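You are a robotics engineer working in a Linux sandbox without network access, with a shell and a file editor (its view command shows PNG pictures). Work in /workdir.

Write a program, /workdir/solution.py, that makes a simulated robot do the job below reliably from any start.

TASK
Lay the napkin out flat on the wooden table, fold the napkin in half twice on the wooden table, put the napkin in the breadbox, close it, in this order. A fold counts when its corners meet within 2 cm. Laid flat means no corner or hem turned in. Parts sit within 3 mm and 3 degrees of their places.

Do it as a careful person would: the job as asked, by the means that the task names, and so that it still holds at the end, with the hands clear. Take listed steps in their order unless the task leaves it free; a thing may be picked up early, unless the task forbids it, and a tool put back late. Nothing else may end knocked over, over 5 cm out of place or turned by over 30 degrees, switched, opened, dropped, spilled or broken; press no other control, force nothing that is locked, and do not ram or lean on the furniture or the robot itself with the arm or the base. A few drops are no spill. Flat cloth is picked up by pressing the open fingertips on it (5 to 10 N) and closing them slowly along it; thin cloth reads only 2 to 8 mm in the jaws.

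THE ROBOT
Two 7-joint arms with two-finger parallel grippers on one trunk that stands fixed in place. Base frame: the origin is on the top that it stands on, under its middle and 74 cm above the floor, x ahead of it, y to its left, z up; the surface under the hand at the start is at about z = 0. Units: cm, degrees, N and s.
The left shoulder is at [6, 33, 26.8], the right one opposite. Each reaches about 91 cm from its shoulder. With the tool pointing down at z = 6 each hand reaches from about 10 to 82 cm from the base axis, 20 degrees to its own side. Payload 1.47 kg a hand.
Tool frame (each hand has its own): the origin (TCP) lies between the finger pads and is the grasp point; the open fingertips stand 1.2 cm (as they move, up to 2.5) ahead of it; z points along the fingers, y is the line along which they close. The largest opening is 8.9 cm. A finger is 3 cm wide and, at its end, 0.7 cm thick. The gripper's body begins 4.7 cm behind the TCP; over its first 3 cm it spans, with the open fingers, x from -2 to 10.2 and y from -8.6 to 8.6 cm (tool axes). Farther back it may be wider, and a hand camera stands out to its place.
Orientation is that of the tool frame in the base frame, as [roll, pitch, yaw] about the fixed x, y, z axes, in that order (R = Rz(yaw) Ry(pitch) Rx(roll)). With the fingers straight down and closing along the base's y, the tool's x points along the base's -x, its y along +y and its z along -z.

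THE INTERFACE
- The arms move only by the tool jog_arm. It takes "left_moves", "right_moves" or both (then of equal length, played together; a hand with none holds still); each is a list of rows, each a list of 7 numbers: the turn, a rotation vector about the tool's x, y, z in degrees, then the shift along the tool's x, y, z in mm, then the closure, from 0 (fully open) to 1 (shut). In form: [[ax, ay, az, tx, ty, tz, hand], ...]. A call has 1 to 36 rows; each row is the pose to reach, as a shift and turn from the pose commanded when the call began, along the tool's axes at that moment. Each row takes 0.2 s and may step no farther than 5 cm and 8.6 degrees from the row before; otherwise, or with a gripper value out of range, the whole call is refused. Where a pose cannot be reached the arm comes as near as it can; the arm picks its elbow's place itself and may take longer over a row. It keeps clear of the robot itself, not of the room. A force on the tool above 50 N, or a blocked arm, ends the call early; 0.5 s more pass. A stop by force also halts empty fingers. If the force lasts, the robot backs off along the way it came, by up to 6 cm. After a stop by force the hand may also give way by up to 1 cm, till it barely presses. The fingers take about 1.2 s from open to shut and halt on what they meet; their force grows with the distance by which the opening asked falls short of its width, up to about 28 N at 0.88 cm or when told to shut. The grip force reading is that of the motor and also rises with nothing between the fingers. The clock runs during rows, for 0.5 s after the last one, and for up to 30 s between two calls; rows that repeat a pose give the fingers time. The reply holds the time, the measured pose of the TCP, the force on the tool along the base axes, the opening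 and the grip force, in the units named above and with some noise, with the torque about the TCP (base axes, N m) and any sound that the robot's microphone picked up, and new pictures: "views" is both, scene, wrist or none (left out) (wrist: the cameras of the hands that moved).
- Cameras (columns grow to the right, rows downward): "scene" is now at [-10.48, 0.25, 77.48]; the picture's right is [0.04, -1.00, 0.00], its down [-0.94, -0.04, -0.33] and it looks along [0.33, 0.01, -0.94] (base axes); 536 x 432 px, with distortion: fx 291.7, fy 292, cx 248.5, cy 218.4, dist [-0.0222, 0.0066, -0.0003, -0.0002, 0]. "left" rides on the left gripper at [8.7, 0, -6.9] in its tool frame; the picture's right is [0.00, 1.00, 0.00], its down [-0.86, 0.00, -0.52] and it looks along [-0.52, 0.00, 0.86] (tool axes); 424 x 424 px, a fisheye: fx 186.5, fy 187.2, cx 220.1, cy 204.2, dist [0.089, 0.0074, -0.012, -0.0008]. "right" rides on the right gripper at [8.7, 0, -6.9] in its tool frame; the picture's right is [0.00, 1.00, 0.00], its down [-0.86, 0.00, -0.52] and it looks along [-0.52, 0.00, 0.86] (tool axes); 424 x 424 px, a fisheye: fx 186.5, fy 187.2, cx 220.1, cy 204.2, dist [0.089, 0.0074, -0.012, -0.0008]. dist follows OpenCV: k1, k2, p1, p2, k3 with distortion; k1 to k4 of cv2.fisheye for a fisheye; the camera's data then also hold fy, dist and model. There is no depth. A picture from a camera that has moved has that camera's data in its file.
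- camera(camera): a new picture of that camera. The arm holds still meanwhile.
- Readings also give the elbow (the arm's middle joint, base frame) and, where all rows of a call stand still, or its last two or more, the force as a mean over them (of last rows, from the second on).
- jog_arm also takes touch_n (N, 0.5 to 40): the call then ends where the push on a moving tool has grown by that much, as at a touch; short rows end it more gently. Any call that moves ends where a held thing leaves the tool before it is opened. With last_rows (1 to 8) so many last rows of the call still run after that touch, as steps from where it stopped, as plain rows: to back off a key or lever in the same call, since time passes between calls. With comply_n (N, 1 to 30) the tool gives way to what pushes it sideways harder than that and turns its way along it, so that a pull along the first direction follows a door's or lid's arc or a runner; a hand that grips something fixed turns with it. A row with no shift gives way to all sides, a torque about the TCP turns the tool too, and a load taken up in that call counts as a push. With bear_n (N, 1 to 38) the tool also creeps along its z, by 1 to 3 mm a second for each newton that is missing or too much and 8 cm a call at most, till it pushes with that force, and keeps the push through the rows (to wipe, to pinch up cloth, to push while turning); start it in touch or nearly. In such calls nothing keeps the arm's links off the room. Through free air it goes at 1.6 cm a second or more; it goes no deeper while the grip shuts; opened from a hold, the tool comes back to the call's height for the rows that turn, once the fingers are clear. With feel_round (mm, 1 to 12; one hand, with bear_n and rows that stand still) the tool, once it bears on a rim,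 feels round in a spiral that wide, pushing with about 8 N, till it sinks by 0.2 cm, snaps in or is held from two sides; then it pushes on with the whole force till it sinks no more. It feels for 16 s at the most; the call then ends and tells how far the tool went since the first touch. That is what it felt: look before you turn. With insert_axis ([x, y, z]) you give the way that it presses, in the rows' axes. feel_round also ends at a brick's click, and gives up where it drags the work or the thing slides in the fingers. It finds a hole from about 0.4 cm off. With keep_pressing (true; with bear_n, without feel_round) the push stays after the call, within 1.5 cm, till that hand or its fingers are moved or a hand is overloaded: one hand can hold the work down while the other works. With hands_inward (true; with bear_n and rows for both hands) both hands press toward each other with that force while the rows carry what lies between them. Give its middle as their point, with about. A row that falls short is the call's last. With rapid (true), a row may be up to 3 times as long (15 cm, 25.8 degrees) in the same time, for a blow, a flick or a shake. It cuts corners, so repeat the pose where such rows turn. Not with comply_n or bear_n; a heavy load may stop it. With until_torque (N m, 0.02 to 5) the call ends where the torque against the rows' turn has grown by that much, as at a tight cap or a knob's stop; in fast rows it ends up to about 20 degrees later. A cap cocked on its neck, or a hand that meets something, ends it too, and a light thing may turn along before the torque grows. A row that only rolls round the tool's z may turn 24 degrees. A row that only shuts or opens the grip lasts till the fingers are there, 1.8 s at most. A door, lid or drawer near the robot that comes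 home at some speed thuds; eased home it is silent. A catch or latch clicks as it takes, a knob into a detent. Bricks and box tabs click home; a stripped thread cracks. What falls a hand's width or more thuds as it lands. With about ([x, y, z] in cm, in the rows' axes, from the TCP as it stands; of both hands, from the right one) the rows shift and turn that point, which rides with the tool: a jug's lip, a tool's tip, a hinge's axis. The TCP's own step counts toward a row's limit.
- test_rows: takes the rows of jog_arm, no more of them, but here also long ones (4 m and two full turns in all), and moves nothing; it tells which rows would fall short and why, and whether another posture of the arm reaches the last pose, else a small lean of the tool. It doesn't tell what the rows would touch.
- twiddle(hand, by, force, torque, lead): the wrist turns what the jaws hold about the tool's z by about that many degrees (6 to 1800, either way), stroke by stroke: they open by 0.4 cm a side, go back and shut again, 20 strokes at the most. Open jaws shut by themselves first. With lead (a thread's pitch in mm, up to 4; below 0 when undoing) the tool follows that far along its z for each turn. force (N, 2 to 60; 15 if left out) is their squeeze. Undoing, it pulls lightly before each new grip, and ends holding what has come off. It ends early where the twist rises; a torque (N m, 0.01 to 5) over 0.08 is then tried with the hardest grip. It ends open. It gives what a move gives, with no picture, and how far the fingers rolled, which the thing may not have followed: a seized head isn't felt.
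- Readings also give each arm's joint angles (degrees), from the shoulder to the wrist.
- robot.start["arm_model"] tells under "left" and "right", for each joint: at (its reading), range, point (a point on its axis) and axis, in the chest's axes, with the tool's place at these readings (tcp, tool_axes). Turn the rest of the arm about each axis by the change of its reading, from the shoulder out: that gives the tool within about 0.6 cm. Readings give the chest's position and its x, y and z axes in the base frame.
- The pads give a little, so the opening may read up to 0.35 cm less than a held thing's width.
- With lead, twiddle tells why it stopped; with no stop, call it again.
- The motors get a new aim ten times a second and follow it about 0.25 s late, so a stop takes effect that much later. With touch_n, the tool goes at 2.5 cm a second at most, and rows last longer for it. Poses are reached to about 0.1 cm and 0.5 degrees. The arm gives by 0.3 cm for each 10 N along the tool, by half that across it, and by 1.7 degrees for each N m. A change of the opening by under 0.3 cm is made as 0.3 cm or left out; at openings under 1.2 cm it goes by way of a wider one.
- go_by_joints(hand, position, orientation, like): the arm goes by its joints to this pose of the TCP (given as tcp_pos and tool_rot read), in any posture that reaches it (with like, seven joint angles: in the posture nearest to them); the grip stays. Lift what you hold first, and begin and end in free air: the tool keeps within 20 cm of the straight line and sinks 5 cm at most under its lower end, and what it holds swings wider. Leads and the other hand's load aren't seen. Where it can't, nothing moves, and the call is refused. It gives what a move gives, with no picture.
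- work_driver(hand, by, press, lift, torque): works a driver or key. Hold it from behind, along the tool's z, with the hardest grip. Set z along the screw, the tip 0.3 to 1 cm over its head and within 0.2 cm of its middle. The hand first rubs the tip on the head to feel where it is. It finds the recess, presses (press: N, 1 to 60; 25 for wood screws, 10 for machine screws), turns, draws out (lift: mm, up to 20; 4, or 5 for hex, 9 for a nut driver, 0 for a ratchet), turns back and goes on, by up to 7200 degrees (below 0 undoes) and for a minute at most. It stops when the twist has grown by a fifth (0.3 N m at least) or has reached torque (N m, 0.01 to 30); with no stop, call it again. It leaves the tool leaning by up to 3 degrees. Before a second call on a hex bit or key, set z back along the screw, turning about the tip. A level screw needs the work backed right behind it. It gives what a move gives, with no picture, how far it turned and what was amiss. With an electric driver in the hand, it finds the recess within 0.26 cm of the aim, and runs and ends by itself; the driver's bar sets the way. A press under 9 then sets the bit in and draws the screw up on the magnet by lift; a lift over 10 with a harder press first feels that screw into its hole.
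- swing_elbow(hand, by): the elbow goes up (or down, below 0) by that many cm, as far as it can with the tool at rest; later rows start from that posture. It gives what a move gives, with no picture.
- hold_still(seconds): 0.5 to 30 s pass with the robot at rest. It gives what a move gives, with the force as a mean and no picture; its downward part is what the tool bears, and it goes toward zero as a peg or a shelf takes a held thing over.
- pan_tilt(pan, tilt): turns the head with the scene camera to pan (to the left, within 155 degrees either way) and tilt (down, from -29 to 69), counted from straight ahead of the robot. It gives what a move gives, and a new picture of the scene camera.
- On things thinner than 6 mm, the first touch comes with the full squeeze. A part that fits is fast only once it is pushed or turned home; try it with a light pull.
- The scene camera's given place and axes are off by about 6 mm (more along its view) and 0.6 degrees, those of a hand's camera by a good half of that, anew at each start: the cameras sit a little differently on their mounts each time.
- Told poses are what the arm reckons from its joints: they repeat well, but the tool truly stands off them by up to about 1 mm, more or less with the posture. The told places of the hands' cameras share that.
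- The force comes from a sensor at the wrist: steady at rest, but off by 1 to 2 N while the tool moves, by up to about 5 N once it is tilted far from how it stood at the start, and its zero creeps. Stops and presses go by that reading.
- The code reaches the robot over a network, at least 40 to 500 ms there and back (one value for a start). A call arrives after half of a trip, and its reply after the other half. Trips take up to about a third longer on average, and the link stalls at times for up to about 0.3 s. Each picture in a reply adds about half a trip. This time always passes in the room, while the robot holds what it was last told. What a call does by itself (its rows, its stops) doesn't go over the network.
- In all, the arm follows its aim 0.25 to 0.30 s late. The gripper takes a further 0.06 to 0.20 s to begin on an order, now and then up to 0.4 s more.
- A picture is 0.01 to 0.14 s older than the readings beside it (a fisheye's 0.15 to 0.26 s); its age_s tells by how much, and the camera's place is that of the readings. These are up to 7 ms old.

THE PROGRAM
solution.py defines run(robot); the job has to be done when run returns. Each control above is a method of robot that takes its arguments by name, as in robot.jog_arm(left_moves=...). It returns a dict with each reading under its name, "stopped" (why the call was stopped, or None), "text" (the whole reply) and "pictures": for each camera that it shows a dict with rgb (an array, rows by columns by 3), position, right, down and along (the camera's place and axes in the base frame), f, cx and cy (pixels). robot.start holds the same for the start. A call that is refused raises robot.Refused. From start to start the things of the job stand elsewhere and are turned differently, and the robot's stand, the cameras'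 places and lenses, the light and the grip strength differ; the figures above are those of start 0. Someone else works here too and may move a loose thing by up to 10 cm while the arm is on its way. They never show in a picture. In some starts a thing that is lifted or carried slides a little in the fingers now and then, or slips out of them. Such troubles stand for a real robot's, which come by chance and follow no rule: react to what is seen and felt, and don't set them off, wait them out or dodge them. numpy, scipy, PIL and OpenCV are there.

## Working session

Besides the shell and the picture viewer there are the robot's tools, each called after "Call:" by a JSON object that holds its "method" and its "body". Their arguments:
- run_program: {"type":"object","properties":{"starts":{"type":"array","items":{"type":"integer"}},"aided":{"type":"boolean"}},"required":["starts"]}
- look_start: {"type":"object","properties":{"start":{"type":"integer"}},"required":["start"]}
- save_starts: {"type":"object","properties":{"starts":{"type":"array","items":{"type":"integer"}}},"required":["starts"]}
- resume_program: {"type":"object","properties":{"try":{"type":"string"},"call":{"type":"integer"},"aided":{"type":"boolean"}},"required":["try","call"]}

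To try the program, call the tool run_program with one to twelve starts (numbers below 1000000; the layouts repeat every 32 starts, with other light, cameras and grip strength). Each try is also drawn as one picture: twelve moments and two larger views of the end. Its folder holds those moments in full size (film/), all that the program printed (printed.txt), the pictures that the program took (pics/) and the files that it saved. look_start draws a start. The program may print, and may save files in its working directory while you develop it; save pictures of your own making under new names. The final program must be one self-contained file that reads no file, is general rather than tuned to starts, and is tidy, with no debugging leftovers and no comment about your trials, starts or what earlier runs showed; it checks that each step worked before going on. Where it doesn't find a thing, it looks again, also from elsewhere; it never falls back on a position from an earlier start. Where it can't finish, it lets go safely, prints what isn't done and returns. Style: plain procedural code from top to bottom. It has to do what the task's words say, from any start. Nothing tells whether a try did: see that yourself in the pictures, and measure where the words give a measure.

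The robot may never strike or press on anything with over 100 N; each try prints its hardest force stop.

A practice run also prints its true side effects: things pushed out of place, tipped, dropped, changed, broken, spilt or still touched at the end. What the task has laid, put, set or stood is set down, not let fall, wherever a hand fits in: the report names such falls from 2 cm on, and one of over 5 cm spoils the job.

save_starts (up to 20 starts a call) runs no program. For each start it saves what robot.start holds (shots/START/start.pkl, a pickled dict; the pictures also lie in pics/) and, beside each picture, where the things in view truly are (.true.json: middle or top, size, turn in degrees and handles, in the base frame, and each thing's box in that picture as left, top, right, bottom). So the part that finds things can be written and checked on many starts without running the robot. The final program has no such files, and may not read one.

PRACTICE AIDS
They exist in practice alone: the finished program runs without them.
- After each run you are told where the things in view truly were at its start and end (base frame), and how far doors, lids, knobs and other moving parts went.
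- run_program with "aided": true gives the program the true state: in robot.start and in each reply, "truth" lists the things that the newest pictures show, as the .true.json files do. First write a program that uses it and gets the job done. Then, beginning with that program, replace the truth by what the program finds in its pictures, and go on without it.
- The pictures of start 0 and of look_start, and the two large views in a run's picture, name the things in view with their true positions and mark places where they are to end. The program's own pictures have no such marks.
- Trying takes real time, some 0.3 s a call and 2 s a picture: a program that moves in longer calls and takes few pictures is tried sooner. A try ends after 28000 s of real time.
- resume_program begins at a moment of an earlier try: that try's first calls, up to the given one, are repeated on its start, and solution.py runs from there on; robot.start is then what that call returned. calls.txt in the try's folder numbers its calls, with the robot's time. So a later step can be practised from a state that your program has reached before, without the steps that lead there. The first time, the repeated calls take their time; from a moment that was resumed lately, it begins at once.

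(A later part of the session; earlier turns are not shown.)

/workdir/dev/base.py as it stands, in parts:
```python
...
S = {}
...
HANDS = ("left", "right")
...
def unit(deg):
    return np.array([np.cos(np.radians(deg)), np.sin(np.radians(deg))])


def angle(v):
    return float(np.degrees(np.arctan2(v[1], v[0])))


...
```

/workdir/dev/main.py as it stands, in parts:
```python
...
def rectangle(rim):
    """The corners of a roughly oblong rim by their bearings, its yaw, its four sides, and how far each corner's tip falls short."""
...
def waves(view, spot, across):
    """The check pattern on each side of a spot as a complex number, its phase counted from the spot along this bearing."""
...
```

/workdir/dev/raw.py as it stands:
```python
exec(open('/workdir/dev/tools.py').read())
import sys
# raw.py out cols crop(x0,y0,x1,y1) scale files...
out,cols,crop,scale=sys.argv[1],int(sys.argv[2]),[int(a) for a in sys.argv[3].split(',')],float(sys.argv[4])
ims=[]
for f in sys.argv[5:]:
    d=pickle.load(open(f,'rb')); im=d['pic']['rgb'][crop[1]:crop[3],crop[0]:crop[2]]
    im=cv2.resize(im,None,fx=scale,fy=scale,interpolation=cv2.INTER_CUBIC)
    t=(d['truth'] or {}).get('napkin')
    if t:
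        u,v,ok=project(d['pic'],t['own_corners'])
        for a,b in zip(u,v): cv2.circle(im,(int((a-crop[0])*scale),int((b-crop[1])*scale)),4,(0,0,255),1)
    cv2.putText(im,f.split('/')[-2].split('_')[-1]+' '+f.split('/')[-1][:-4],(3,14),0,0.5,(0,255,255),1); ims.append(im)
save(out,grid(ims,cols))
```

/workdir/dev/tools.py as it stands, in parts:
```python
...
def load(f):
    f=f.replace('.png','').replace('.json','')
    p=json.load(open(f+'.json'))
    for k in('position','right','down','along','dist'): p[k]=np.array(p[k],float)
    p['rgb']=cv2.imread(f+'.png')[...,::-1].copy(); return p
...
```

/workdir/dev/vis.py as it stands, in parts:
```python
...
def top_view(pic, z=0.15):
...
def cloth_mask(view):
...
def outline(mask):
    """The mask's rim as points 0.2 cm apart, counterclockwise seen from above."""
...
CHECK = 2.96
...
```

View /tmp/a.png

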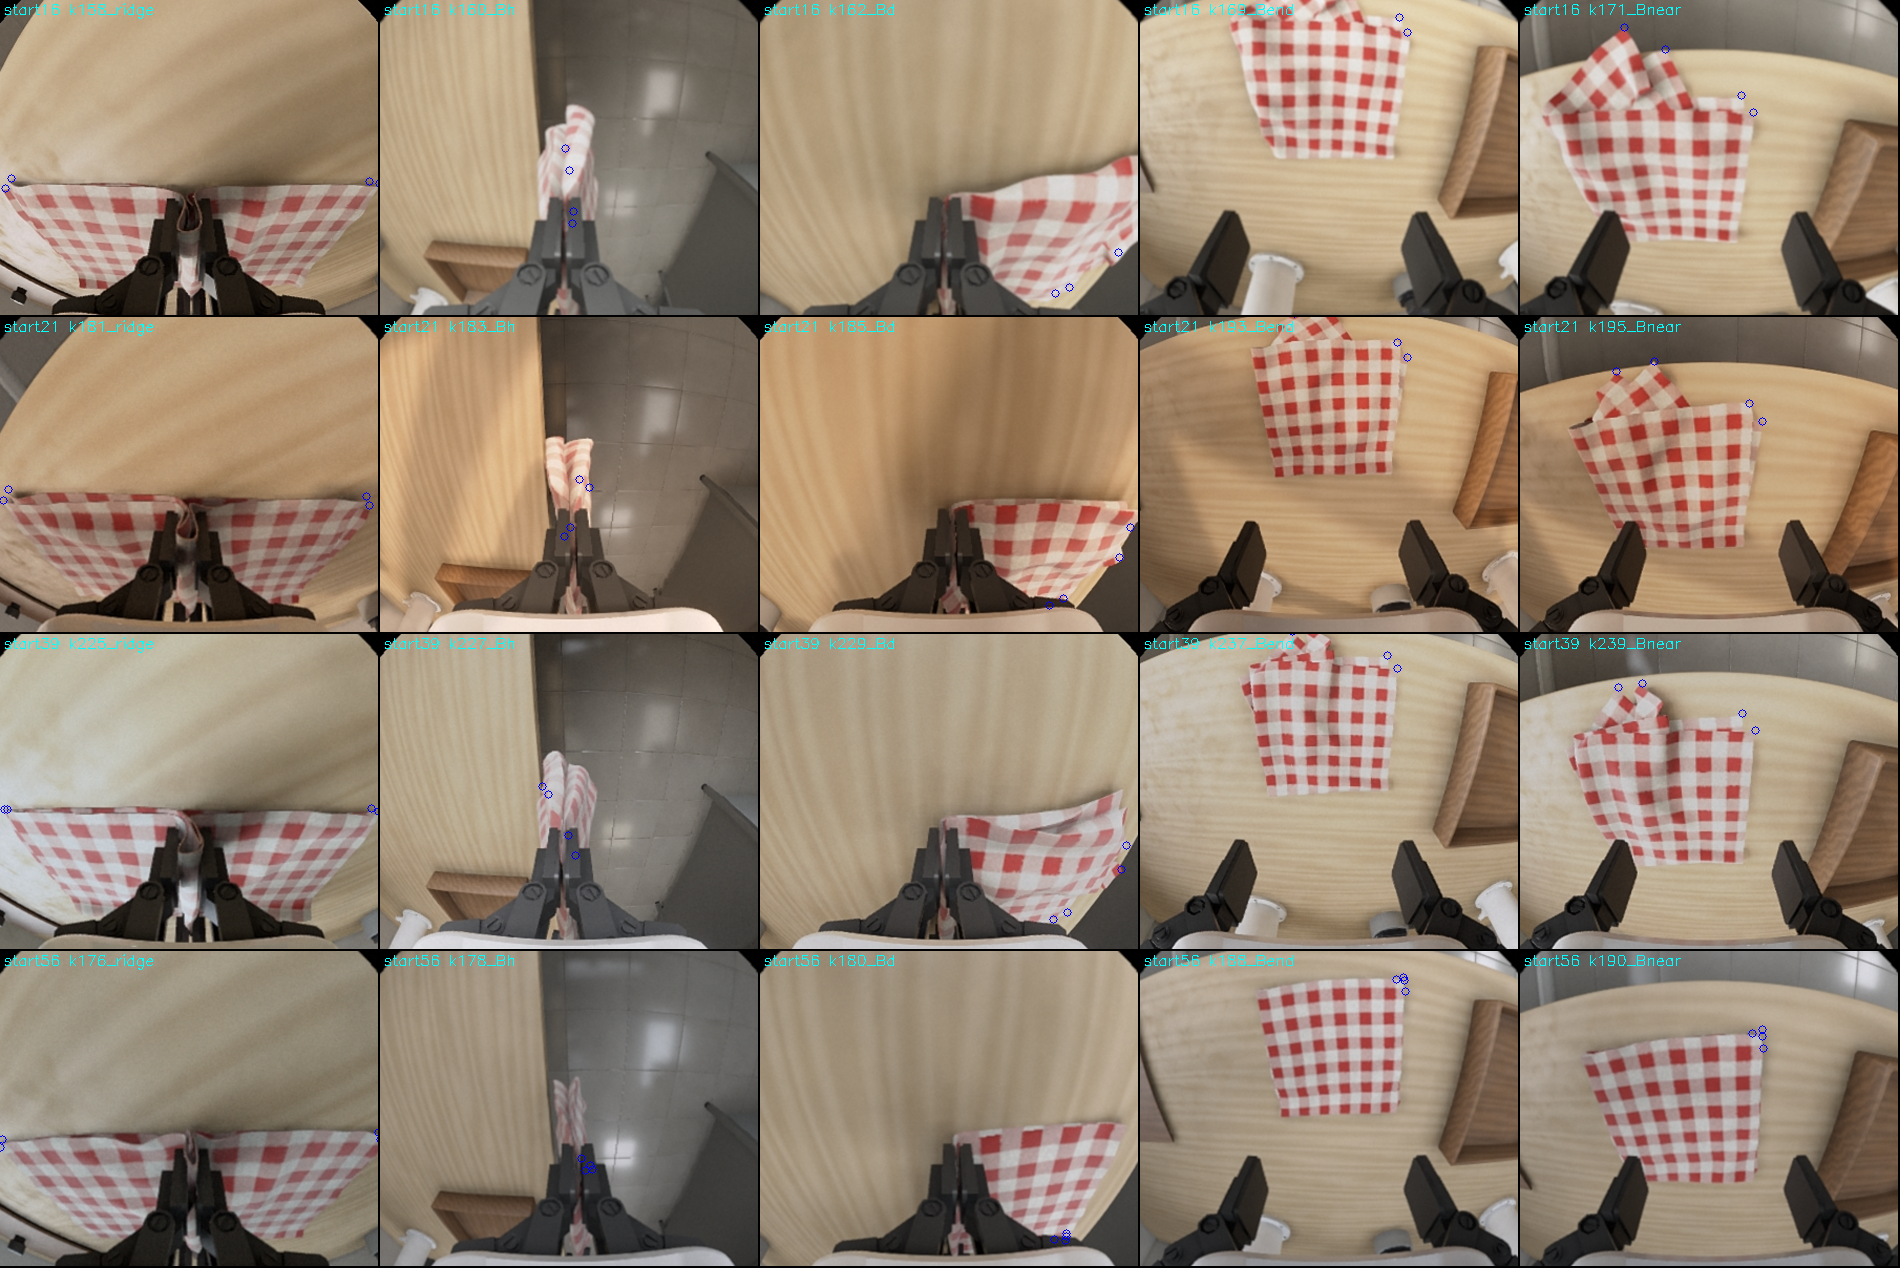

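```bash
cd /workdir; for d in runs/058_start{15,22,39,56} runs/057_start39 runs/054_start{0,8,14,16,18}; do echo $d; grep -B9 "== Cp" $d/log.txt | grep -E "press|^     (left|right)|Cp" | cut -c1-150; grep -E "== C[hd]" $d/log.txt | cut -c1-150; done; python dev/raw.py /tmp/a.png 5 60,100,380,340 1.15 runs/058_start{15,22,39,56}/k*_Cp.pkl runs/057_start39/k*_Cp.pkl runs/054_start{0,8,14,16,18}/k*_Cp.pkl runs/058_start{15,22,39,56}/k*_Ch.pkl runs/057_start39/k*_Ch.pkl runs/054_start{0,8,14,16,18}/k*_Ch.pkl
```

```text
runs/058_start15
     press left 0.90 z 2.24 right -0.67 z 2.44
     press left 0.36 z 2.21 right -0.43 z 2.44
     left [37.6 22.6  2.7 85.5 -2.2  0.5] force=[-1.8, -1.2, 7.0] moment=[-0.04, -0.01, 0.03] grip_width=0.97 elbow=[10.8, 31.39, 56.12]
     right [ 36.6   9.5   2.9 -93.8  -3.3  -8.6] force=[-0.9, 0.4, 6.2] moment=[0.05, -0.08, -0.01] grip_width=0.35 elbow=[15.72, -19.29, 51.41]
  == Cp call 214 w 0.97 0.35 k0 [49.4  6.9  0.1] rel0 [[-0.2, -0.8, 0.2], [1.2, 0.0, 0.0], [1.1, 0.6, 0.0]] top 2.8 max 1.9
  == Ch call 216 w 0.97 0.35 k0 [ 59.5 -21.1   1.9] rel0 [[0.7, -1.2, 2.8], [0.2, -0.1, 1.3], [0.2, -0.1, 1.0]] top 20.0 max 3.1
  == Cd call 218 w 0.97 0.35 k0 [ 47.9 -22.6   0.7] rel0 [[-2.1, -0.4, 0.4], [-0.8, 0.2, 0.2], [-0.9, 0.0, 0.1]] top 4.1 max 2.2
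runs/058_start22
     press left 1.01 z 2.27 right -0.90 z 2.46
     press left 0.56 z 2.22 right -0.84 z 2.45
     press left 0.08 z 2.22 right 0.01 z 2.42
     left [42.7 27.5  2.7 89.  -1.7  0.1] force=[-1.8, 0.6, 7.6] moment=[-0.16, -0.05, -0.01] grip_width=0.26 elbow=[13.88, 31.69, 55.51]
     right [ 42.4  14.8   2.9 -90.9  -1.9  -9.1] force=[-2.0, 0.3, 8.2] moment=[-0.03, 0.03, -0.02] grip_width=0.36 elbow=[17.0, -14.59, 47.5]
  == Cp call 208 w 0.26 0.36 k0 [55.  11.6  0.1] rel0 [[1.2, 1.2, 0.1], [2.8, 1.9, 0.0], [0.5, 0.8, 0.1]] top 2.7 max 3.4
  == Ch call 210 w 0.2 0.36 k0 [ 64.2 -16.7   3.2] rel0 [[1.0, 2.7, 1.4], [1.3, 0.4, -0.6], [0.1, 1.1, 1.0]] top 20.4 max 3.2
  == Cd call 212 w 0.2 0.36 k0 [ 52.7 -17.3   0.7] rel0 [[-0.8, 1.0, 0.3], [0.9, -0.7, 0.1], [-1.0, -0.2, 0.2]] top 3.6 max 2.4
runs/058_start39
     press left 0.83 z 2.21 right -0.87 z 2.40
     press left 0.47 z 2.18 right -1.02 z 2.36
     press left 0.19 z 2.17 right -0.17 z 2.35
     left [42.  23.3  2.6 91.4 -2.1  0.4] force=[-1.7, 0.4, 6.8] moment=[0.03, -0.03, -0.02] grip_width=0.36 elbow=[14.02, 31.2, 55.4]
     right [ 42.3   9.9   2.8 -88.4  -1.5  -8.8] force=[-2.1, 0.0, 8.4] moment=[-0.09, -0.03, -0.05] grip_width=1.17 elbow=[17.3, -17.39, 49.5]
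  == Cp call 250 w 0.36 1.17 k0 [57.   8.6  0.1] rel0 [[-1.7, -1.2, 0.0], [3.2, 8.6, 0.6], [3.1, 11.2, 0.0]] top 2.5 max 13.3
  == Ch call 252 w 0.33 1.17 k0 [ 65.6 -21.5   3.5] rel0 [[-0.2, -2.2, 2.1], [-2.1, 11.4, -3.6], [-3.7, 12.3, -3.7]] top 20.6 max 16.0
  == Cd call 254 w 0.33 1.17 k0 [ 52.2 -22.7   0.7] rel0 [[-1.9, -0.9, 0.0], [0.9, 12.4, 2.9], [2.2, 13.7, 2.8]] top 3.6 max 15.4
runs/058_start56
     press left 1.02 z 2.16 right -0.86 z 2.46
     press left 0.83 z 2.14 right -0.72 z 2.47
     press left -0.02 z 2.13 right 0.06 z 2.42
     left [41.7 22.7  2.6 93.7 -1.8  0.3] force=[-2.6, -1.0, 9.5] moment=[0.0, -0.04, -0.01] grip_width=0.64 elbow=[13.7, 30.49, 55.4]
     right [ 42.5   9.5   2.9 -86.   -1.8  -9. ] force=[-1.8, 1.8, 7.7] moment=[-0.08, -0.04, 0.01] grip_width=0.33 elbow=[17.4, -17.69, 49.69]
  == Cp call 201 w 0.64 0.33 k0 [55.1  8.1  1.1] rel0 [[0.9, 0.4, -0.6], [0.6, 1.2, -0.6], [-0.7, 0.1, -0.6]] top 3.0 max 1.7
  == Ch call 203 w 0.64 0.33 k0 [ 65.9 -22.    4.7] rel0 [[0.8, 2.0, -1.8], [-0.1, 4.0, -2.6], [-0.3, 3.7, -2.7]] top 19.7 max 4.8
  == Cd call 205 w 0.64 0.33 k0 [ 50.5 -22.4   1.2] rel0 [[1.7, 1.4, 0.1], [1.7, 2.6, 0.0], [1.8, 2.3, 0.1]] top 4.1 max 3.1
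runs/057_start39
     press left 0.98 z 2.19 right -0.68 z 2.41
     press left 0.51 z 2.16 right -0.62 z 2.42
     press left 0.53 z 2.16 right 0.10 z 2.40
     press left 0.01 z 2.15 right 0.26 z 2.41
     left [42.3 23.3  2.6 89.8 -1.5  0.1] force=[-2.3, 0.2, 8.4] moment=[-0.02, -0.03, -0.01] grip_width=0.72 elbow=[14.19, 31.0, 55.32]
     right [ 42.2   9.8   2.9 -90.2  -2.4  -8.9] force=[-2.4, -0.4, 8.3] moment=[-0.07, -0.05, -0.05] grip_width=1.11 elbow=[17.11, -17.5, 49.62]
  == Cp call 193 w 0.72 1.11 k0 [55.9  8.6  0.9] rel0 [[0.4, -0.8, -0.6], [0.4, -0.2, -0.8], [-1.6, -0.7, -0.7]] top 2.6 max 2.1
  == Ch call 195 w 0.24 1.08 k0 [ 66.  -20.8   3.7] rel0 [[-0.8, -0.6, -0.8], [-0.5, -1.4, -0.9], [-1.0, -1.1, 0.8]] top 20.2 max 1.8
  == Cd call 197 w 0.24 1.08 k0 [ 42.7 -20.7   2. ] rel0 [[0.4, 0.8, 0.3], [8.3, -1.2, -1.0], [6.5, -1.4, -1.0]] top 4.0 max 8.4
runs/054_start0
     press left 0.70 z 2.27 right -0.90 z 2.40
     press left 0.70 z 2.26 right -0.31 z 2.40
     press left 0.18 z 2.25 right -0.32 z 2.40
     left [38.2 22.7  2.7 89.9 -2.2  0.1] force=[-2.8, -0.4, 6.7] moment=[-0.09, -0.16, 0.0] grip_width=0.56 elbow=[11.32, 31.3, 56.11]
     right [ 38.    9.4   2.9 -90.3  -2.1  -8.4] force=[-2.1, 1.1, 7.3] moment=[0.0, -0.06, -0.02] grip_width=0.56 elbow=[14.91, -17.88, 50.9]
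  == Cp call 240 w 0.56 0.56 k0 [50.6  7.4  0.1] rel0 [[1.0, 0.8, 0.1], [0.9, 0.0, 0.0], [1.3, 0.5, 0.0]] top 2.6 max 1.4
  == Ch call 242 w 0.48 0.36 k0 [ 56.2 -20.3   0.8] rel0 [[2.0, -0.5, 1.0], [0.8, -0.6, 0.3], [0.0, -0.3, 0.1]] top 18.8 max 2.3
  == Cd call 244 w 0.48 0.36 k0 [ 48.5 -20.9   0.7] rel0 [[-1.0, 0.4, 0.4], [-0.2, -0.2, 0.1], [0.1, -0.1, 0.1]] top 3.7 max 1.2
runs/054_start8
     press left 1.02 z 2.28 right -0.80 z 2.47
     press left 0.89 z 2.25 right -0.65 z 2.44
     press left 0.05 z 2.23 right -0.13 z 2.44
     left [43.5 28.5  2.7 89.8 -2.  -0.1] force=[-2.1, -2.6, 8.0] moment=[-0.2, -0.06, -0.02] grip_width=0.32 elbow=[14.4, 32.29, 55.29]
     right [ 43.2  15.4   2.9 -89.9  -2.3  -8.4] force=[-1.7, 2.3, 7.6] moment=[-0.06, 0.04, -0.03] grip_width=1.12 elbow=[17.8, -14.59, 47.02]
  == Cp call 216 w 0.32 1.12 k0 [56.9 13.6  0.5] rel0 [[0.2, 0.4, 0.6], [-1.4, -0.9, -0.4], [0.1, -0.1, -0.1]] top 2.5 max 2.3
  == Ch call 218 w 0.32 1.08 k0 [ 63.8 -16.    2.3] rel0 [[1.5, 1.0, -0.1], [-0.9, 2.1, -1.3], [0.1, 0.0, -0.9]] top 18.6 max 2.9
  == Cd call 220 w 0.32 1.08 k0 [ 53.3 -15.8   1.2] rel0 [[0.1, 0.4, 0.6], [0.4, 0.0, -0.3], [0.3, -0.4, -0.1]] top 3.6 max 1.1
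runs/054_start14
     press left 1.03 z 2.25 right -0.82 z 2.42
     press left 0.67 z 2.23 right -0.56 z 2.40
     press left 0.21 z 2.23 right 0.06 z 2.38
     left [39.  20.8  2.7 83.4 -1.8  0. ] force=[-1.6, 0.0, 7.1] moment=[0.03, -0.03, 0.01] grip_width=0.65 elbow=[12.31, 30.99, 55.81]
     right [ 37.4   7.5   2.9 -96.5  -2.7  -8.1] force=[-1.9, 0.1, 7.8] moment=[-0.07, 0.02, 0.0] grip_width=1.05 elbow=[15.6, -20.01, 51.8]
  == Cp call 201 w 0.65 1.05 k0 [50.8  5.4  0.7] rel0 [[0.4, 0.0, -0.4], [0.2, 0.2, -0.5], [0.3, 0.3, -0.6]] top 2.9 max 0.7
  == Ch call 203 w 0.59 1.05 k0 [ 59.  -24.2   2.3] rel0 [[-0.9, 3.1, -2.1], [-1.7, 3.1, -1.8], [-3.0, 0.7, -1.7]] top 19.1 max 4.0
  == Cd call 205 w 0.59 1.05 k0 [ 47.3 -25.1   0.9] rel0 [[2.1, 3.3, 1.8], [2.1, 2.7, 1.2], [1.7, 0.5, -0.2]] top 4.1 max 4.3
runs/054_start16
     press left 0.75 z 2.30 right -0.96 z 2.43
     press left 0.69 z 2.27 right -0.38 z 2.42
     press left -0.02 z 2.26 right -0.60 z 2.42
     press left 0.04 z 2.26 right -0.37 z 2.40
     left [38.3 28.   2.8 90.9 -2.   0.1] force=[-2.4, -1.1, 7.6] moment=[-0.11, -0.03, -0.02] grip_width=0.53 elbow=[10.5, 32.29, 56.21]
     right [ 38.4  14.6   2.9 -88.8  -1.5  -8.2] force=[-1.7, 1.2, 8.1] moment=[-0.06, 0.06, -0.03] grip_width=0.65 elbow=[16.69, -16.21, 48.92]
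  == Cp call 186 w 0.53 0.65 k0 [50.8 11.9  0.1] rel0 [[0.7, 1.1, 0.0], [1.4, 0.7, 0.0], [1.4, 1.1, 0.6]] top 2.6 max 1.9
  == Ch call 188 w 0.43 0.37 k0 [ 57.6 -19.7   3.9] rel0 [[1.8, 1.5, -0.7], [1.6, 3.3, -1.5], [1.6, 4.2, -0.8]] top 18.9 max 4.6
  == Cd call 190 w 0.43 0.37 k0 [ 45.3 -19.8   0.7] rel0 [[1.2, 0.9, 0.2], [1.4, 2.4, 0.1], [1.5, 2.6, 0.6]] top 3.7 max 3.1
runs/054_start18
     press left 0.88 z 2.24 right -0.85 z 2.41
     press left 0.92 z 2.22 right -0.62 z 2.40
     press left 0.30 z 2.19 right 0.10 z 2.39
     left [43.5 27.4  2.6 89.8 -1.8  0.3] force=[-2.6, -1.3, 8.9] moment=[0.01, -0.02, -0.01] grip_width=0.59 elbow=[14.61, 32.09, 55.3]
     right [ 43.3  14.2   2.8 -90.4  -2.3  -8.4] force=[-2.2, 0.5, 8.3] moment=[-0.02, 0.0, -0.01] grip_width=0.53 elbow=[17.8, -15.1, 47.39]
  == Cp call 184 w 0.59 0.53 k0 [56.5 12.4  0.1] rel0 [[0.6, 0.0, 0.1], [0.1, -0.4, 0.2], [-0.3, 0.6, 1.2]] top 2.5 max 1.5
  == Ch call 186 w 0.33 0.36 k0 [ 62.3 -14.8   0.2] rel0 [[0.4, -0.1, -0.2], [0.9, -0.4, 0.3], [1.4, -1.1, 2.3]] top 18.4 max 2.9
  == Cd call 188 w 0.33 0.36 k0 [ 53.8 -14.9   0.7] rel0 [[0.4, 0.0, 0.1], [0.1, -0.2, 0.1], [-2.9, -0.3, 0.9]] top 3.8 max 3.4
```

View /tmp/a.png

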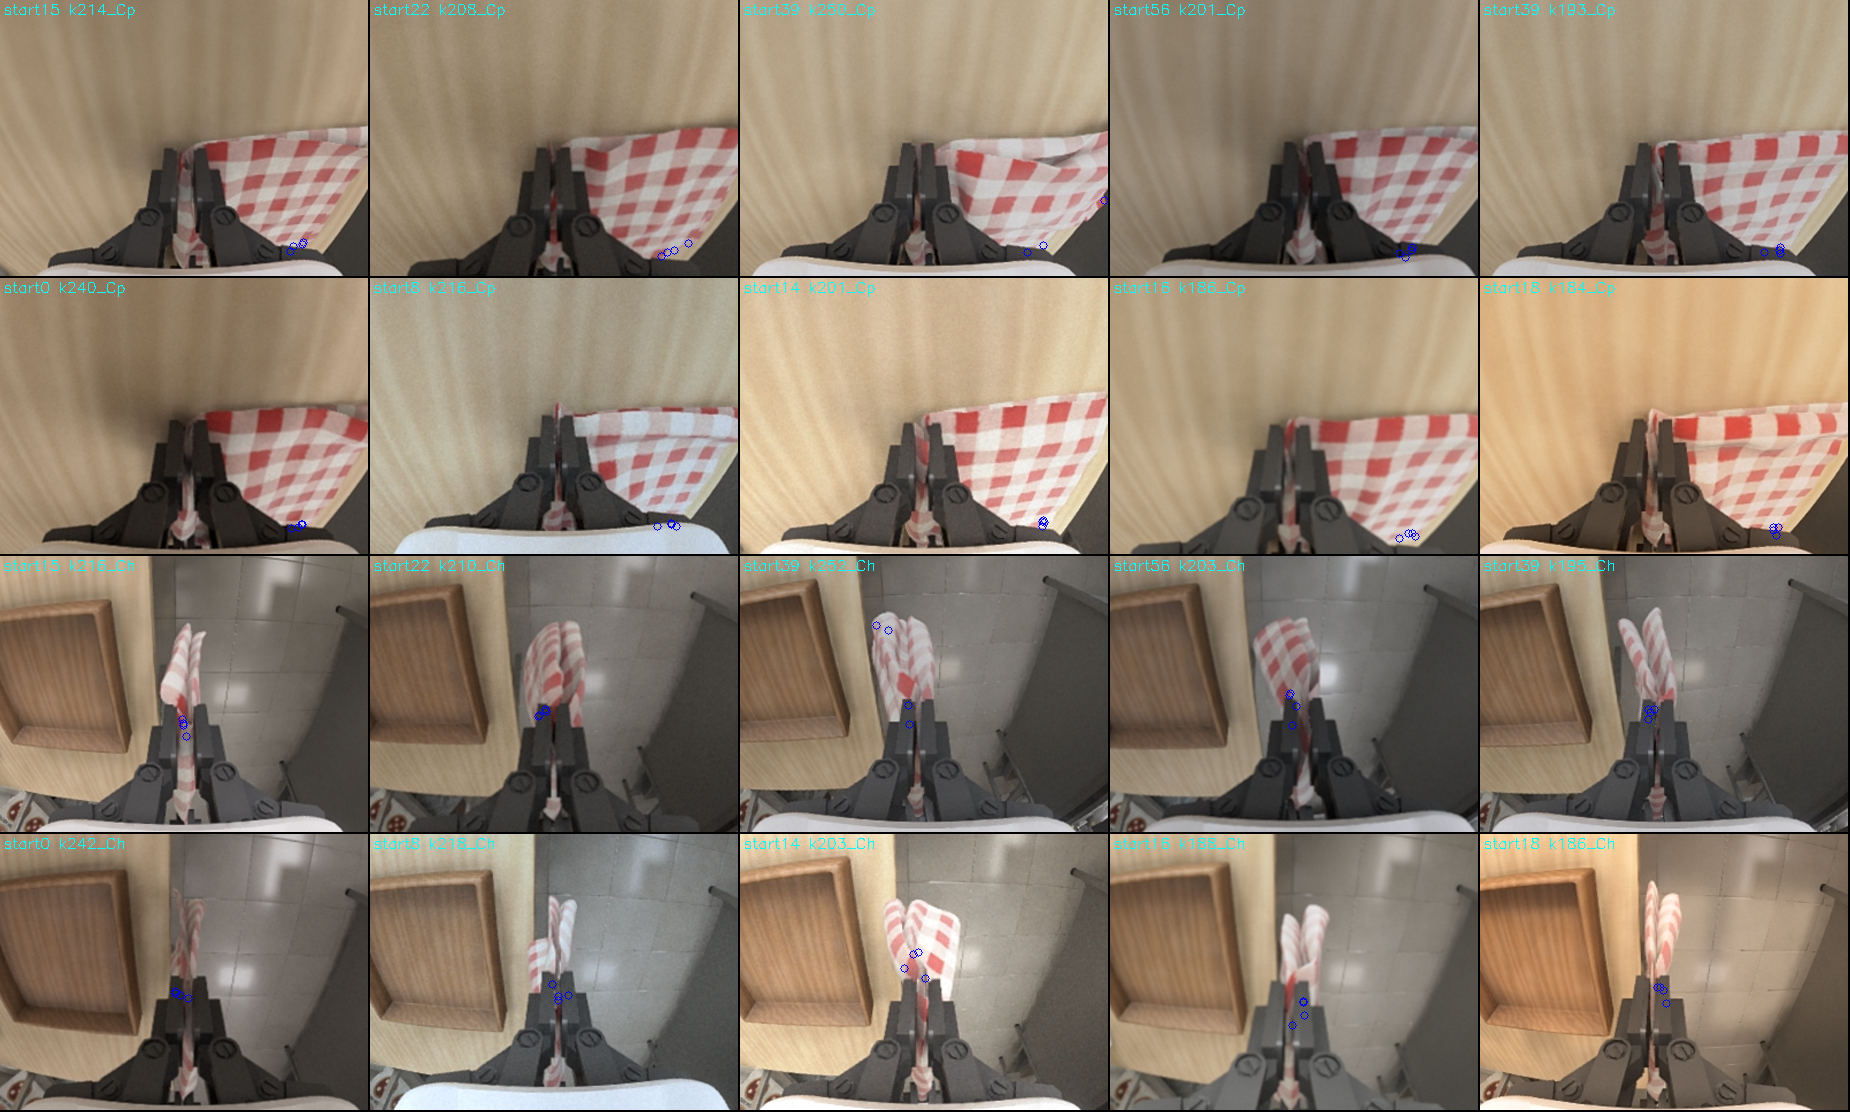

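```bash
cd /workdir; cat dev/tools.py; for d in runs/057_start{20,22,33} runs/058_start33; do echo $d; sed -n '/^DONE 1/,$p' $d/log.txt | sed -n '/^DONE 0/,$p' | grep -E "^->|napkin|gathered" -A0 | grep -v "^--" | head -9 | cut -c1-230; done
cat > /tmp/t1.py <<'E'
exec(open('/workdir/dev/tools.py').read())
import glob,re
for f in sorted(glob.glob('runs/05[4-8]_*/k*_Aend.pkl')):
    d=pickle.load(open(f,'rb')); S.update(d['S']); view=top_view(d['pic'],0.4); r=rectangle(outline(cloth_mask(view))); c=r['corners']
    k=np.array(d['truth']['napkin']['own_corners'])
    line = angle(0.7 * (c[45] - c[-45]) + 0.3 * (c[135] - c[-135])) - 90
    far = (c[45] + c[-45]) / 2
    spots = {"left": far + (((c[135] + c[-135]) / 2 - far) @ unit(line) + 1.7) * unit(line), "right": far - 1.7 * unit(line)}
    mids={h:-np.angle(-waves(view,spots[h],line+90).prod())*CHECK/(4*np.pi) for h in HANDS}
    b=(k[:,:2]-far)@unit(line+90)
    offs=[(round((b[i]+b[j])/2,2),round(k[i,2]+k[j,2],1)) for i,j in ((0,1),(2,3),(0,3),(1,2)) if abs(b[i]-b[j])>10]
    n=int(f.split('/k')[1][:3]); ad=[g for g in glob.glob(f.rsplit('/',1)[0]+'/k*_Ad.pkl') if int(g.split('/k')[1][:3])<n]
    s=''
    if ad:
        H=pickle.load(open(sorted(ad)[-1],'rb'))['hands']; m=(H['left'][:2]+H['right'][:2])/2; u=unit(angle(H['left'][:2]-H['right'][:2])-90)
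        s=np.round([(c[q]-m)@u for q in (45,-45,135,-135)],1)
    dd=np.sort(np.linalg.norm(k[:,None]-k,axis=2)[np.triu_indices(4,1)])[:2].round(1)
    print(f[5:17].ljust(13),'mid L %+.2f R %+.2f'%(mids['left'],mids['right']),'true offs',[(float(a),float(z)) for a,z in offs],dd,'from hands',s,r['sides'].round(1))
E
python /tmp/t1.py
```

```text
import json,pickle,glob,os
exec(open('/workdir/dev/base.py').read()); exec(open('/workdir/dev/vis.py').read()); exec(open('/workdir/dev/vbox.py').read()); exec(open('/workdir/dev/main.py').read())
def load(f):
    f=f.replace('.png','').replace('.json','')
    p=json.load(open(f+'.json'))
    for k in('position','right','down','along','dist'): p[k]=np.array(p[k],float)
    p['rgb']=cv2.imread(f+'.png')[...,::-1].copy(); return p
def save(f,im): cv2.imwrite(f,np.ascontiguousarray(im[...,::-1]) if im.ndim==3 else im)
def grid(ims,cols):
    H=max(a.shape[0] for a in ims);W=max(a.shape[1] for a in ims)
    ims=[np.pad(a,((0,H-a.shape[0]+2),(0,W-a.shape[1]+2),(0,0))) for a in ims]
    while len(ims)%cols: ims.append(np.zeros_like(ims[0]))
    return np.vstack([np.hstack(ims[i:i+cols]) for i in range(0,len(ims),cols)])
def draw(view,mask,pts=(),pad=6,scale=2,centre=None,half=None,label=''):
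    im=np.clip(view['rgb'],0,255).astype(np.uint8); im[~view['ok']]//=3
    o=outline(mask)
    if centre is None:
        if len(o)==0: return np.zeros((50,50,3),np.uint8)
        centre=(o.max(0)+o.min(0))/2; half=half or (o.max(0)-o.min(0)).max()/2+pad
    a=to_px(np.array(centre)+half).astype(int).clip(0); b=to_px(np.array(centre)-half).astype(int)
    im=cv2.resize(im[a[1]:b[1],a[0]:b[0]],None,fx=scale,fy=scale,interpolation=cv2.INTER_CUBIC)
    f=lambda p:tuple(((to_px(p)-a+0.5)*scale-0.5).round().astype(int).tolist())
    for p in o[::2]: cv2.circle(im,f(p),0,(0,255,0),-1)
    for p,txt,col in pts:
        cv2.circle(im,f(p),4,col,1); cv2.putText(im,txt,tuple(np.add(f(p),(5,-3)).tolist()),0,0.45,col,1)
    cv2.putText(im,label,(3,14),0,0.5,(0,255,255),1)
    return im
runs/057_start20
     napkin [[55.2, 36.5, 1.3], [36.6, 8.0, 0.2], [36.5, 8.2, 0.9], [54.2, 36.0, 0.4]] 0.48 2.2 apart [ 0.7  1.4 33.  33.1 33.9 34.1]
-> spread 1.2 -1 {'right': (array([24.53998048, 16.83405042]), 198.77494441624773), 'left': (array([43.11152073, 45.49651073]), 95.29634955950497)}
[gathered] call=209 t=412.4 real=1560
     napkin [[42.8, 37.3, 3.0], [45.0, 6.1, 0.8], [39.8, 6.7, 1.0], [40.5, 41.0, 0.1]] 0.53 3.3 apart [ 5.2  5.2 30.8 31.4 34.3 35.2]
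-> spread 0.98 -1 {'right': (array([27.46429736,  9.12024083]), -135.5124874160878), 'left': (array([29.55691212, 39.37284143]), 165.4460741485502)}
[gathered] call=225 t=450.6 real=1795
     napkin [[38.0, 42.8, 1.8], [45.9, 10.6, 1.0], [36.7, 9.0, 1.3], [32.9, 36.6, 2.1]] 0.52 2.8 apart [ 8.   9.3 27.9 29.1 33.2 33.8]
-> drape [39.2 42.6] 70
[gathered] call=241 t=485.1 real=1979
runs/057_start22
     napkin [[37.1, 8.7, 0.2], [40.5, 7.6, 0.1], [57.8, 37.0, 0.5], [55.5, 36.7, 0.9]] 0.54 1.1 apart [ 2.4  3.6 32.7 33.5 34.1 35.1]
-> spread 1.19 -1 {'right': (array([24.73502827, 17.31407737]), 196.8101233946295), 'left': (array([43.20662043, 45.38276918]), 94.7796251721885)}
[gathered] call=141 t=294.1 real=1253
[gathered] call=146 t=302.4 real=1305
     napkin [[36.4, 7.6, 0.3], [41.5, 7.8, 0.1], [42.1, 41.5, 0.5], [38.7, 40.8, 0.9]] 0.52 2.2 apart [ 3.5  5.1 33.1 33.3 33.7 34.4]
-> drape [41.7 41.3] 49
[gathered] call=163 t=338.9 real=1465
     napkin [[47.8, 23.0, 0.2], [51.6, 16.9, 1.9], [27.9, 7.7, 0.2], [20.7, 10.6, 2.1]] 0.31 3.4 apart [ 7.4  8.  25.1 25.5 29.9 31.5]
-> spread 0.63 -1 {'right': (array([22.26852925, 19.07055141]), 134.41152968898393), 'left': (array([48.92109122, 25.77649583]), 77.28100752741281)}
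runs/057_start33
     napkin [[37.1, 5.1, 0.3], [55.0, 34.6, 0.2], [56.6, 34.7, 0.6], [39.8, 4.8, 0.1]] 0.54 1.3 apart [ 1.7  2.7 33.5 34.3 34.5 35.4]
-> spread 1.18 -1 {'right': (array([23.43076923, 13.84615385]), 196.3099324740202), 'left': (array([41.19203492, 42.16498812]), 99.20544523375776)}
[gathered] call=194 t=366.4 real=1308
[gathered] call=199 t=374.2 real=1357
     napkin [[37.0, 7.8, 0.2], [39.0, 42.3, 0.3], [42.2, 43.0, 0.2], [41.3, 8.5, 0.1]] 0.54 2.1 apart [ 3.3  4.4 33.9 34.5 34.6 35.6]
-> drape [41.3 42.7] 50
[gathered] call=215 t=409.0 real=1534
     napkin [[49.7, 16.7, 1.7], [21.5, 4.4, 2.0], [42.6, 16.6, 1.0], [55.4, 15.1, 0.1]] 0.32 3.5 apart [ 6.1  7.1 12.9 24.4 30.8 35.6]
-> long way {'right': (array([18.57183979,  6.21409001]), 199.17803968782198), 'left': (array([54.57773145, 18.73719627]), 19.178039687821975)}
runs/058_start33
     napkin [[56.8, 33.8, 0.1], [56.3, 34.0, 0.1], [37.3, 5.1, 0.1], [38.4, 5.1, 0.3]] 0.49 1.6 apart [ 0.5  1.1 34.  34.1 34.6 34.7]
-> spread 1.23 -1 {'right': (array([23.58254643, 14.79489065]), 194.06349342031402), 'left': (array([43.19594435, 42.37767157]), 96.82284276804064)}
[gathered] call=121 t=235.6 real=799
[gathered] call=126 t=243.2 real=851
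     napkin [[41.7, 39.7, 0.1], [40.3, 39.5, 0.1], [40.7, 5.9, 0.1], [40.9, 7.2, 0.4]] 0.47 1.8 apart [ 1.3  1.4 32.3 32.5 33.6 33.8]
-> drape [41.3 39.4] 31
[gathered] call=144 t=281.4 real=1041
     napkin [[22.5, 6.1, 0.5], [23.9, 5.3, 0.9], [46.5, 19.1, 0.1], [43.5, 21.1, 0.2]] 0.34 4.7 apart [ 1.7  3.6 25.2 25.8 26.5 27.3]
-> spread 0.64 -1 {'right': (array([18.53498202,  3.4450997 ]), 175.63775262052704), 'left': (array([42.54783048, 19.68597691]), 83.28010709609798)}
054_start0/k  mid L +0.23 R +0.31 true offs [(0.27, 1.1), (0.08, 0.4)] [0.8 0.9] from hands [13.9 15.1 -2.8 -2. ] [16.7 34.3 17.1 34.4]
054_start12/  mid L +0.04 R -0.16 true offs [(-0.59, 0.5), (3.32, 0.4)] [ 0.6 10. ] from hands [14.4 14.  -2.5 -1.5] [17.  34.  15.5 34. ]
054_start14/  mid L -0.06 R -0.06 true offs [(-0.14, 1.7), (0.22, 0.2)] [1.1 1.4] from hands [15.8 15.4 -1.5 -1.6] [17.3 33.9 17.  34.1]
054_start15/  mid L +0.24 R +0.21 true offs [(-0.25, 0.2), (-2.13, 0.5)] [1.5 9.4] from hands [12.6 14.4 -3.5 -2.3] [16.  33.7 16.7 34. ]
054_start16/  mid L +0.19 R +0.04 true offs [(0.01, 0.6), (0.43, 0.2)] [0.4 0.7] from hands [13.9 15.9 -2.8 -1.1] [16.8 34.3 17.  34.5]
054_start18/  mid L +0.06 R -0.21 true offs [(-0.3, 1.1), (0.11, 0.2)] [0.9 2.1] from hands [14.6 14.7 -2.6 -2. ] [17.2 34.1 16.7 34.3]
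054_start21/  mid L +0.16 R -0.64 true offs [(-0.77, 0.6), (1.13, 0.3)] [2.2 3.6] from hands [14.5 17.1 -1.6 -1.1] [16.2 34.5 18.3 35. ]
054_start8/k  mid L -0.20 R +0.33 true offs [(-0.38, 0.2), (0.1, 0.7)] [0.6 0.9] from hands [14.3 15.3 -2.9 -1.9] [17.2 34.2 17.2 34.3]
055_start0/k  mid L +0.16 R +0.28 true offs [(0.15, 0.2), (0.58, 0.3)] [0.4 0.7] from hands [15.6 15.8 -1.3 -1.6] [16.9 33.9 17.3 34.2]
056_start0/k  mid L +0.15 R +0.29 true offs [(-0.02, 0.2), (0.6, 0.3)] [0.4 0.9] from hands  [17.  33.9 17.2 34.1]
057_start13/  mid L -0.10 R -0.63 true offs [(-0.39, 0.2), (0.92, 1.3)] [1.7 1.8] from hands [15.8 14.9 -1.2 -2. ] [17.  34.7 16.9 35.1]
057_start20/  mid L +0.08 R +0.13 true offs [(-0.48, 1.5), (-0.92, 1.3)] [0.7 1.4] from hands [15.1 14.5 -1.3 -1.1] [16.4 34.  15.6 34.2]
057_start22/  mid L +0.34 R +0.55 true offs [(-0.74, 1.1), (0.41, 0.6)] [2.4 3.6] from hands [16.  17.6 -1.8 -0.9] [17.8 34.1 18.5 34.7]
057_start33/  mid L +0.26 R +0.40 true offs [(-0.12, 0.5), (0.88, 0.7)] [1.7 2.7] from hands [14.2 16.5 -3.5 -1.7] [17.8 34.2 18.2 34.7]
057_start39/  mid L +0.01 R +0.22 true offs [(0.09, 1.3), (-0.47, 0.2)] [1.6 2.1] from hands [14.8 14.3 -2.4 -2.4] [17.2 34.2 16.7 34.5]
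057_start56/  mid L -0.09 R +0.19 true offs [(-0.0, 0.7), (-0.54, 0.2)] [1.3 1.5] from hands [15.2 14.6 -1.5 -2.4] [16.7 34.6 16.9 34.7]
057_start58/  mid L -0.18 R -0.04 true offs [(1.59, 0.2), (0.16, 0.5)] [0.7 3.9] from hands [15.5 16.4 -1.6 -1.2] [17.1 33.8 17.6 34.4]
058_start0/k  mid L -0.36 R +0.41 true offs [(0.22, 1.9), (-0.6, 1.5)] [0.8 1.7] from hands [15.  15.8 -2.  -1.1] [17.  34.1 17.  34.6]
058_start15/  mid L +0.17 R -0.29 true offs [(-0.43, 0.6), (0.21, 0.2)] [0.6 1.5] from hands [15.3 16.  -1.7 -1.1] [16.9 33.5 17.1 34. ]
058_start16/  mid L +0.06 R -0.40 true offs [(-0.47, 0.2), (0.82, 0.2)] [1.4 1.7] from hands [15.4 14.6 -1.7 -2.3] [17.1 33.8 16.9 34.6]
058_start21/  mid L +0.10 R -0.63 true offs [(0.74, 0.9), (-0.82, 0.3)] [2.  2.1] from hands [14.7 15.6 -2.  -1.5] [16.7 34.3 17.1 35.2]
058_start22/  mid L +0.10 R -0.02 true offs [(-0.54, 0.7), (0.15, 0.2)] [0.6 1. ] from hands [16.  16.4 -1.  -0.8] [17.  33.6 17.2 34.2]
058_start33/  mid L +0.06 R +0.32 true offs [(0.3, 0.4), (-0.06, 0.2)] [0.5 1.1] from hands [14.3 15.  -1.4 -2.2] [15.7 34.1 17.2 34.5]
058_start39/  mid L +0.01 R -0.33 true offs [(-0.46, 0.3), (0.27, 0.2)] [0.4 1.1] from hands [13.9 13.9 -2.7 -1.9] [16.6 34.2 15.8 34.6]
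058_start56/  mid L -0.07 R +0.20 true offs [(0.1, 0.8), (-0.14, 0.2)] [0.6 0.8] from hands [15.5 15.3 -1.6 -1.6] [17.1 33.5 16.9 34. ]
```

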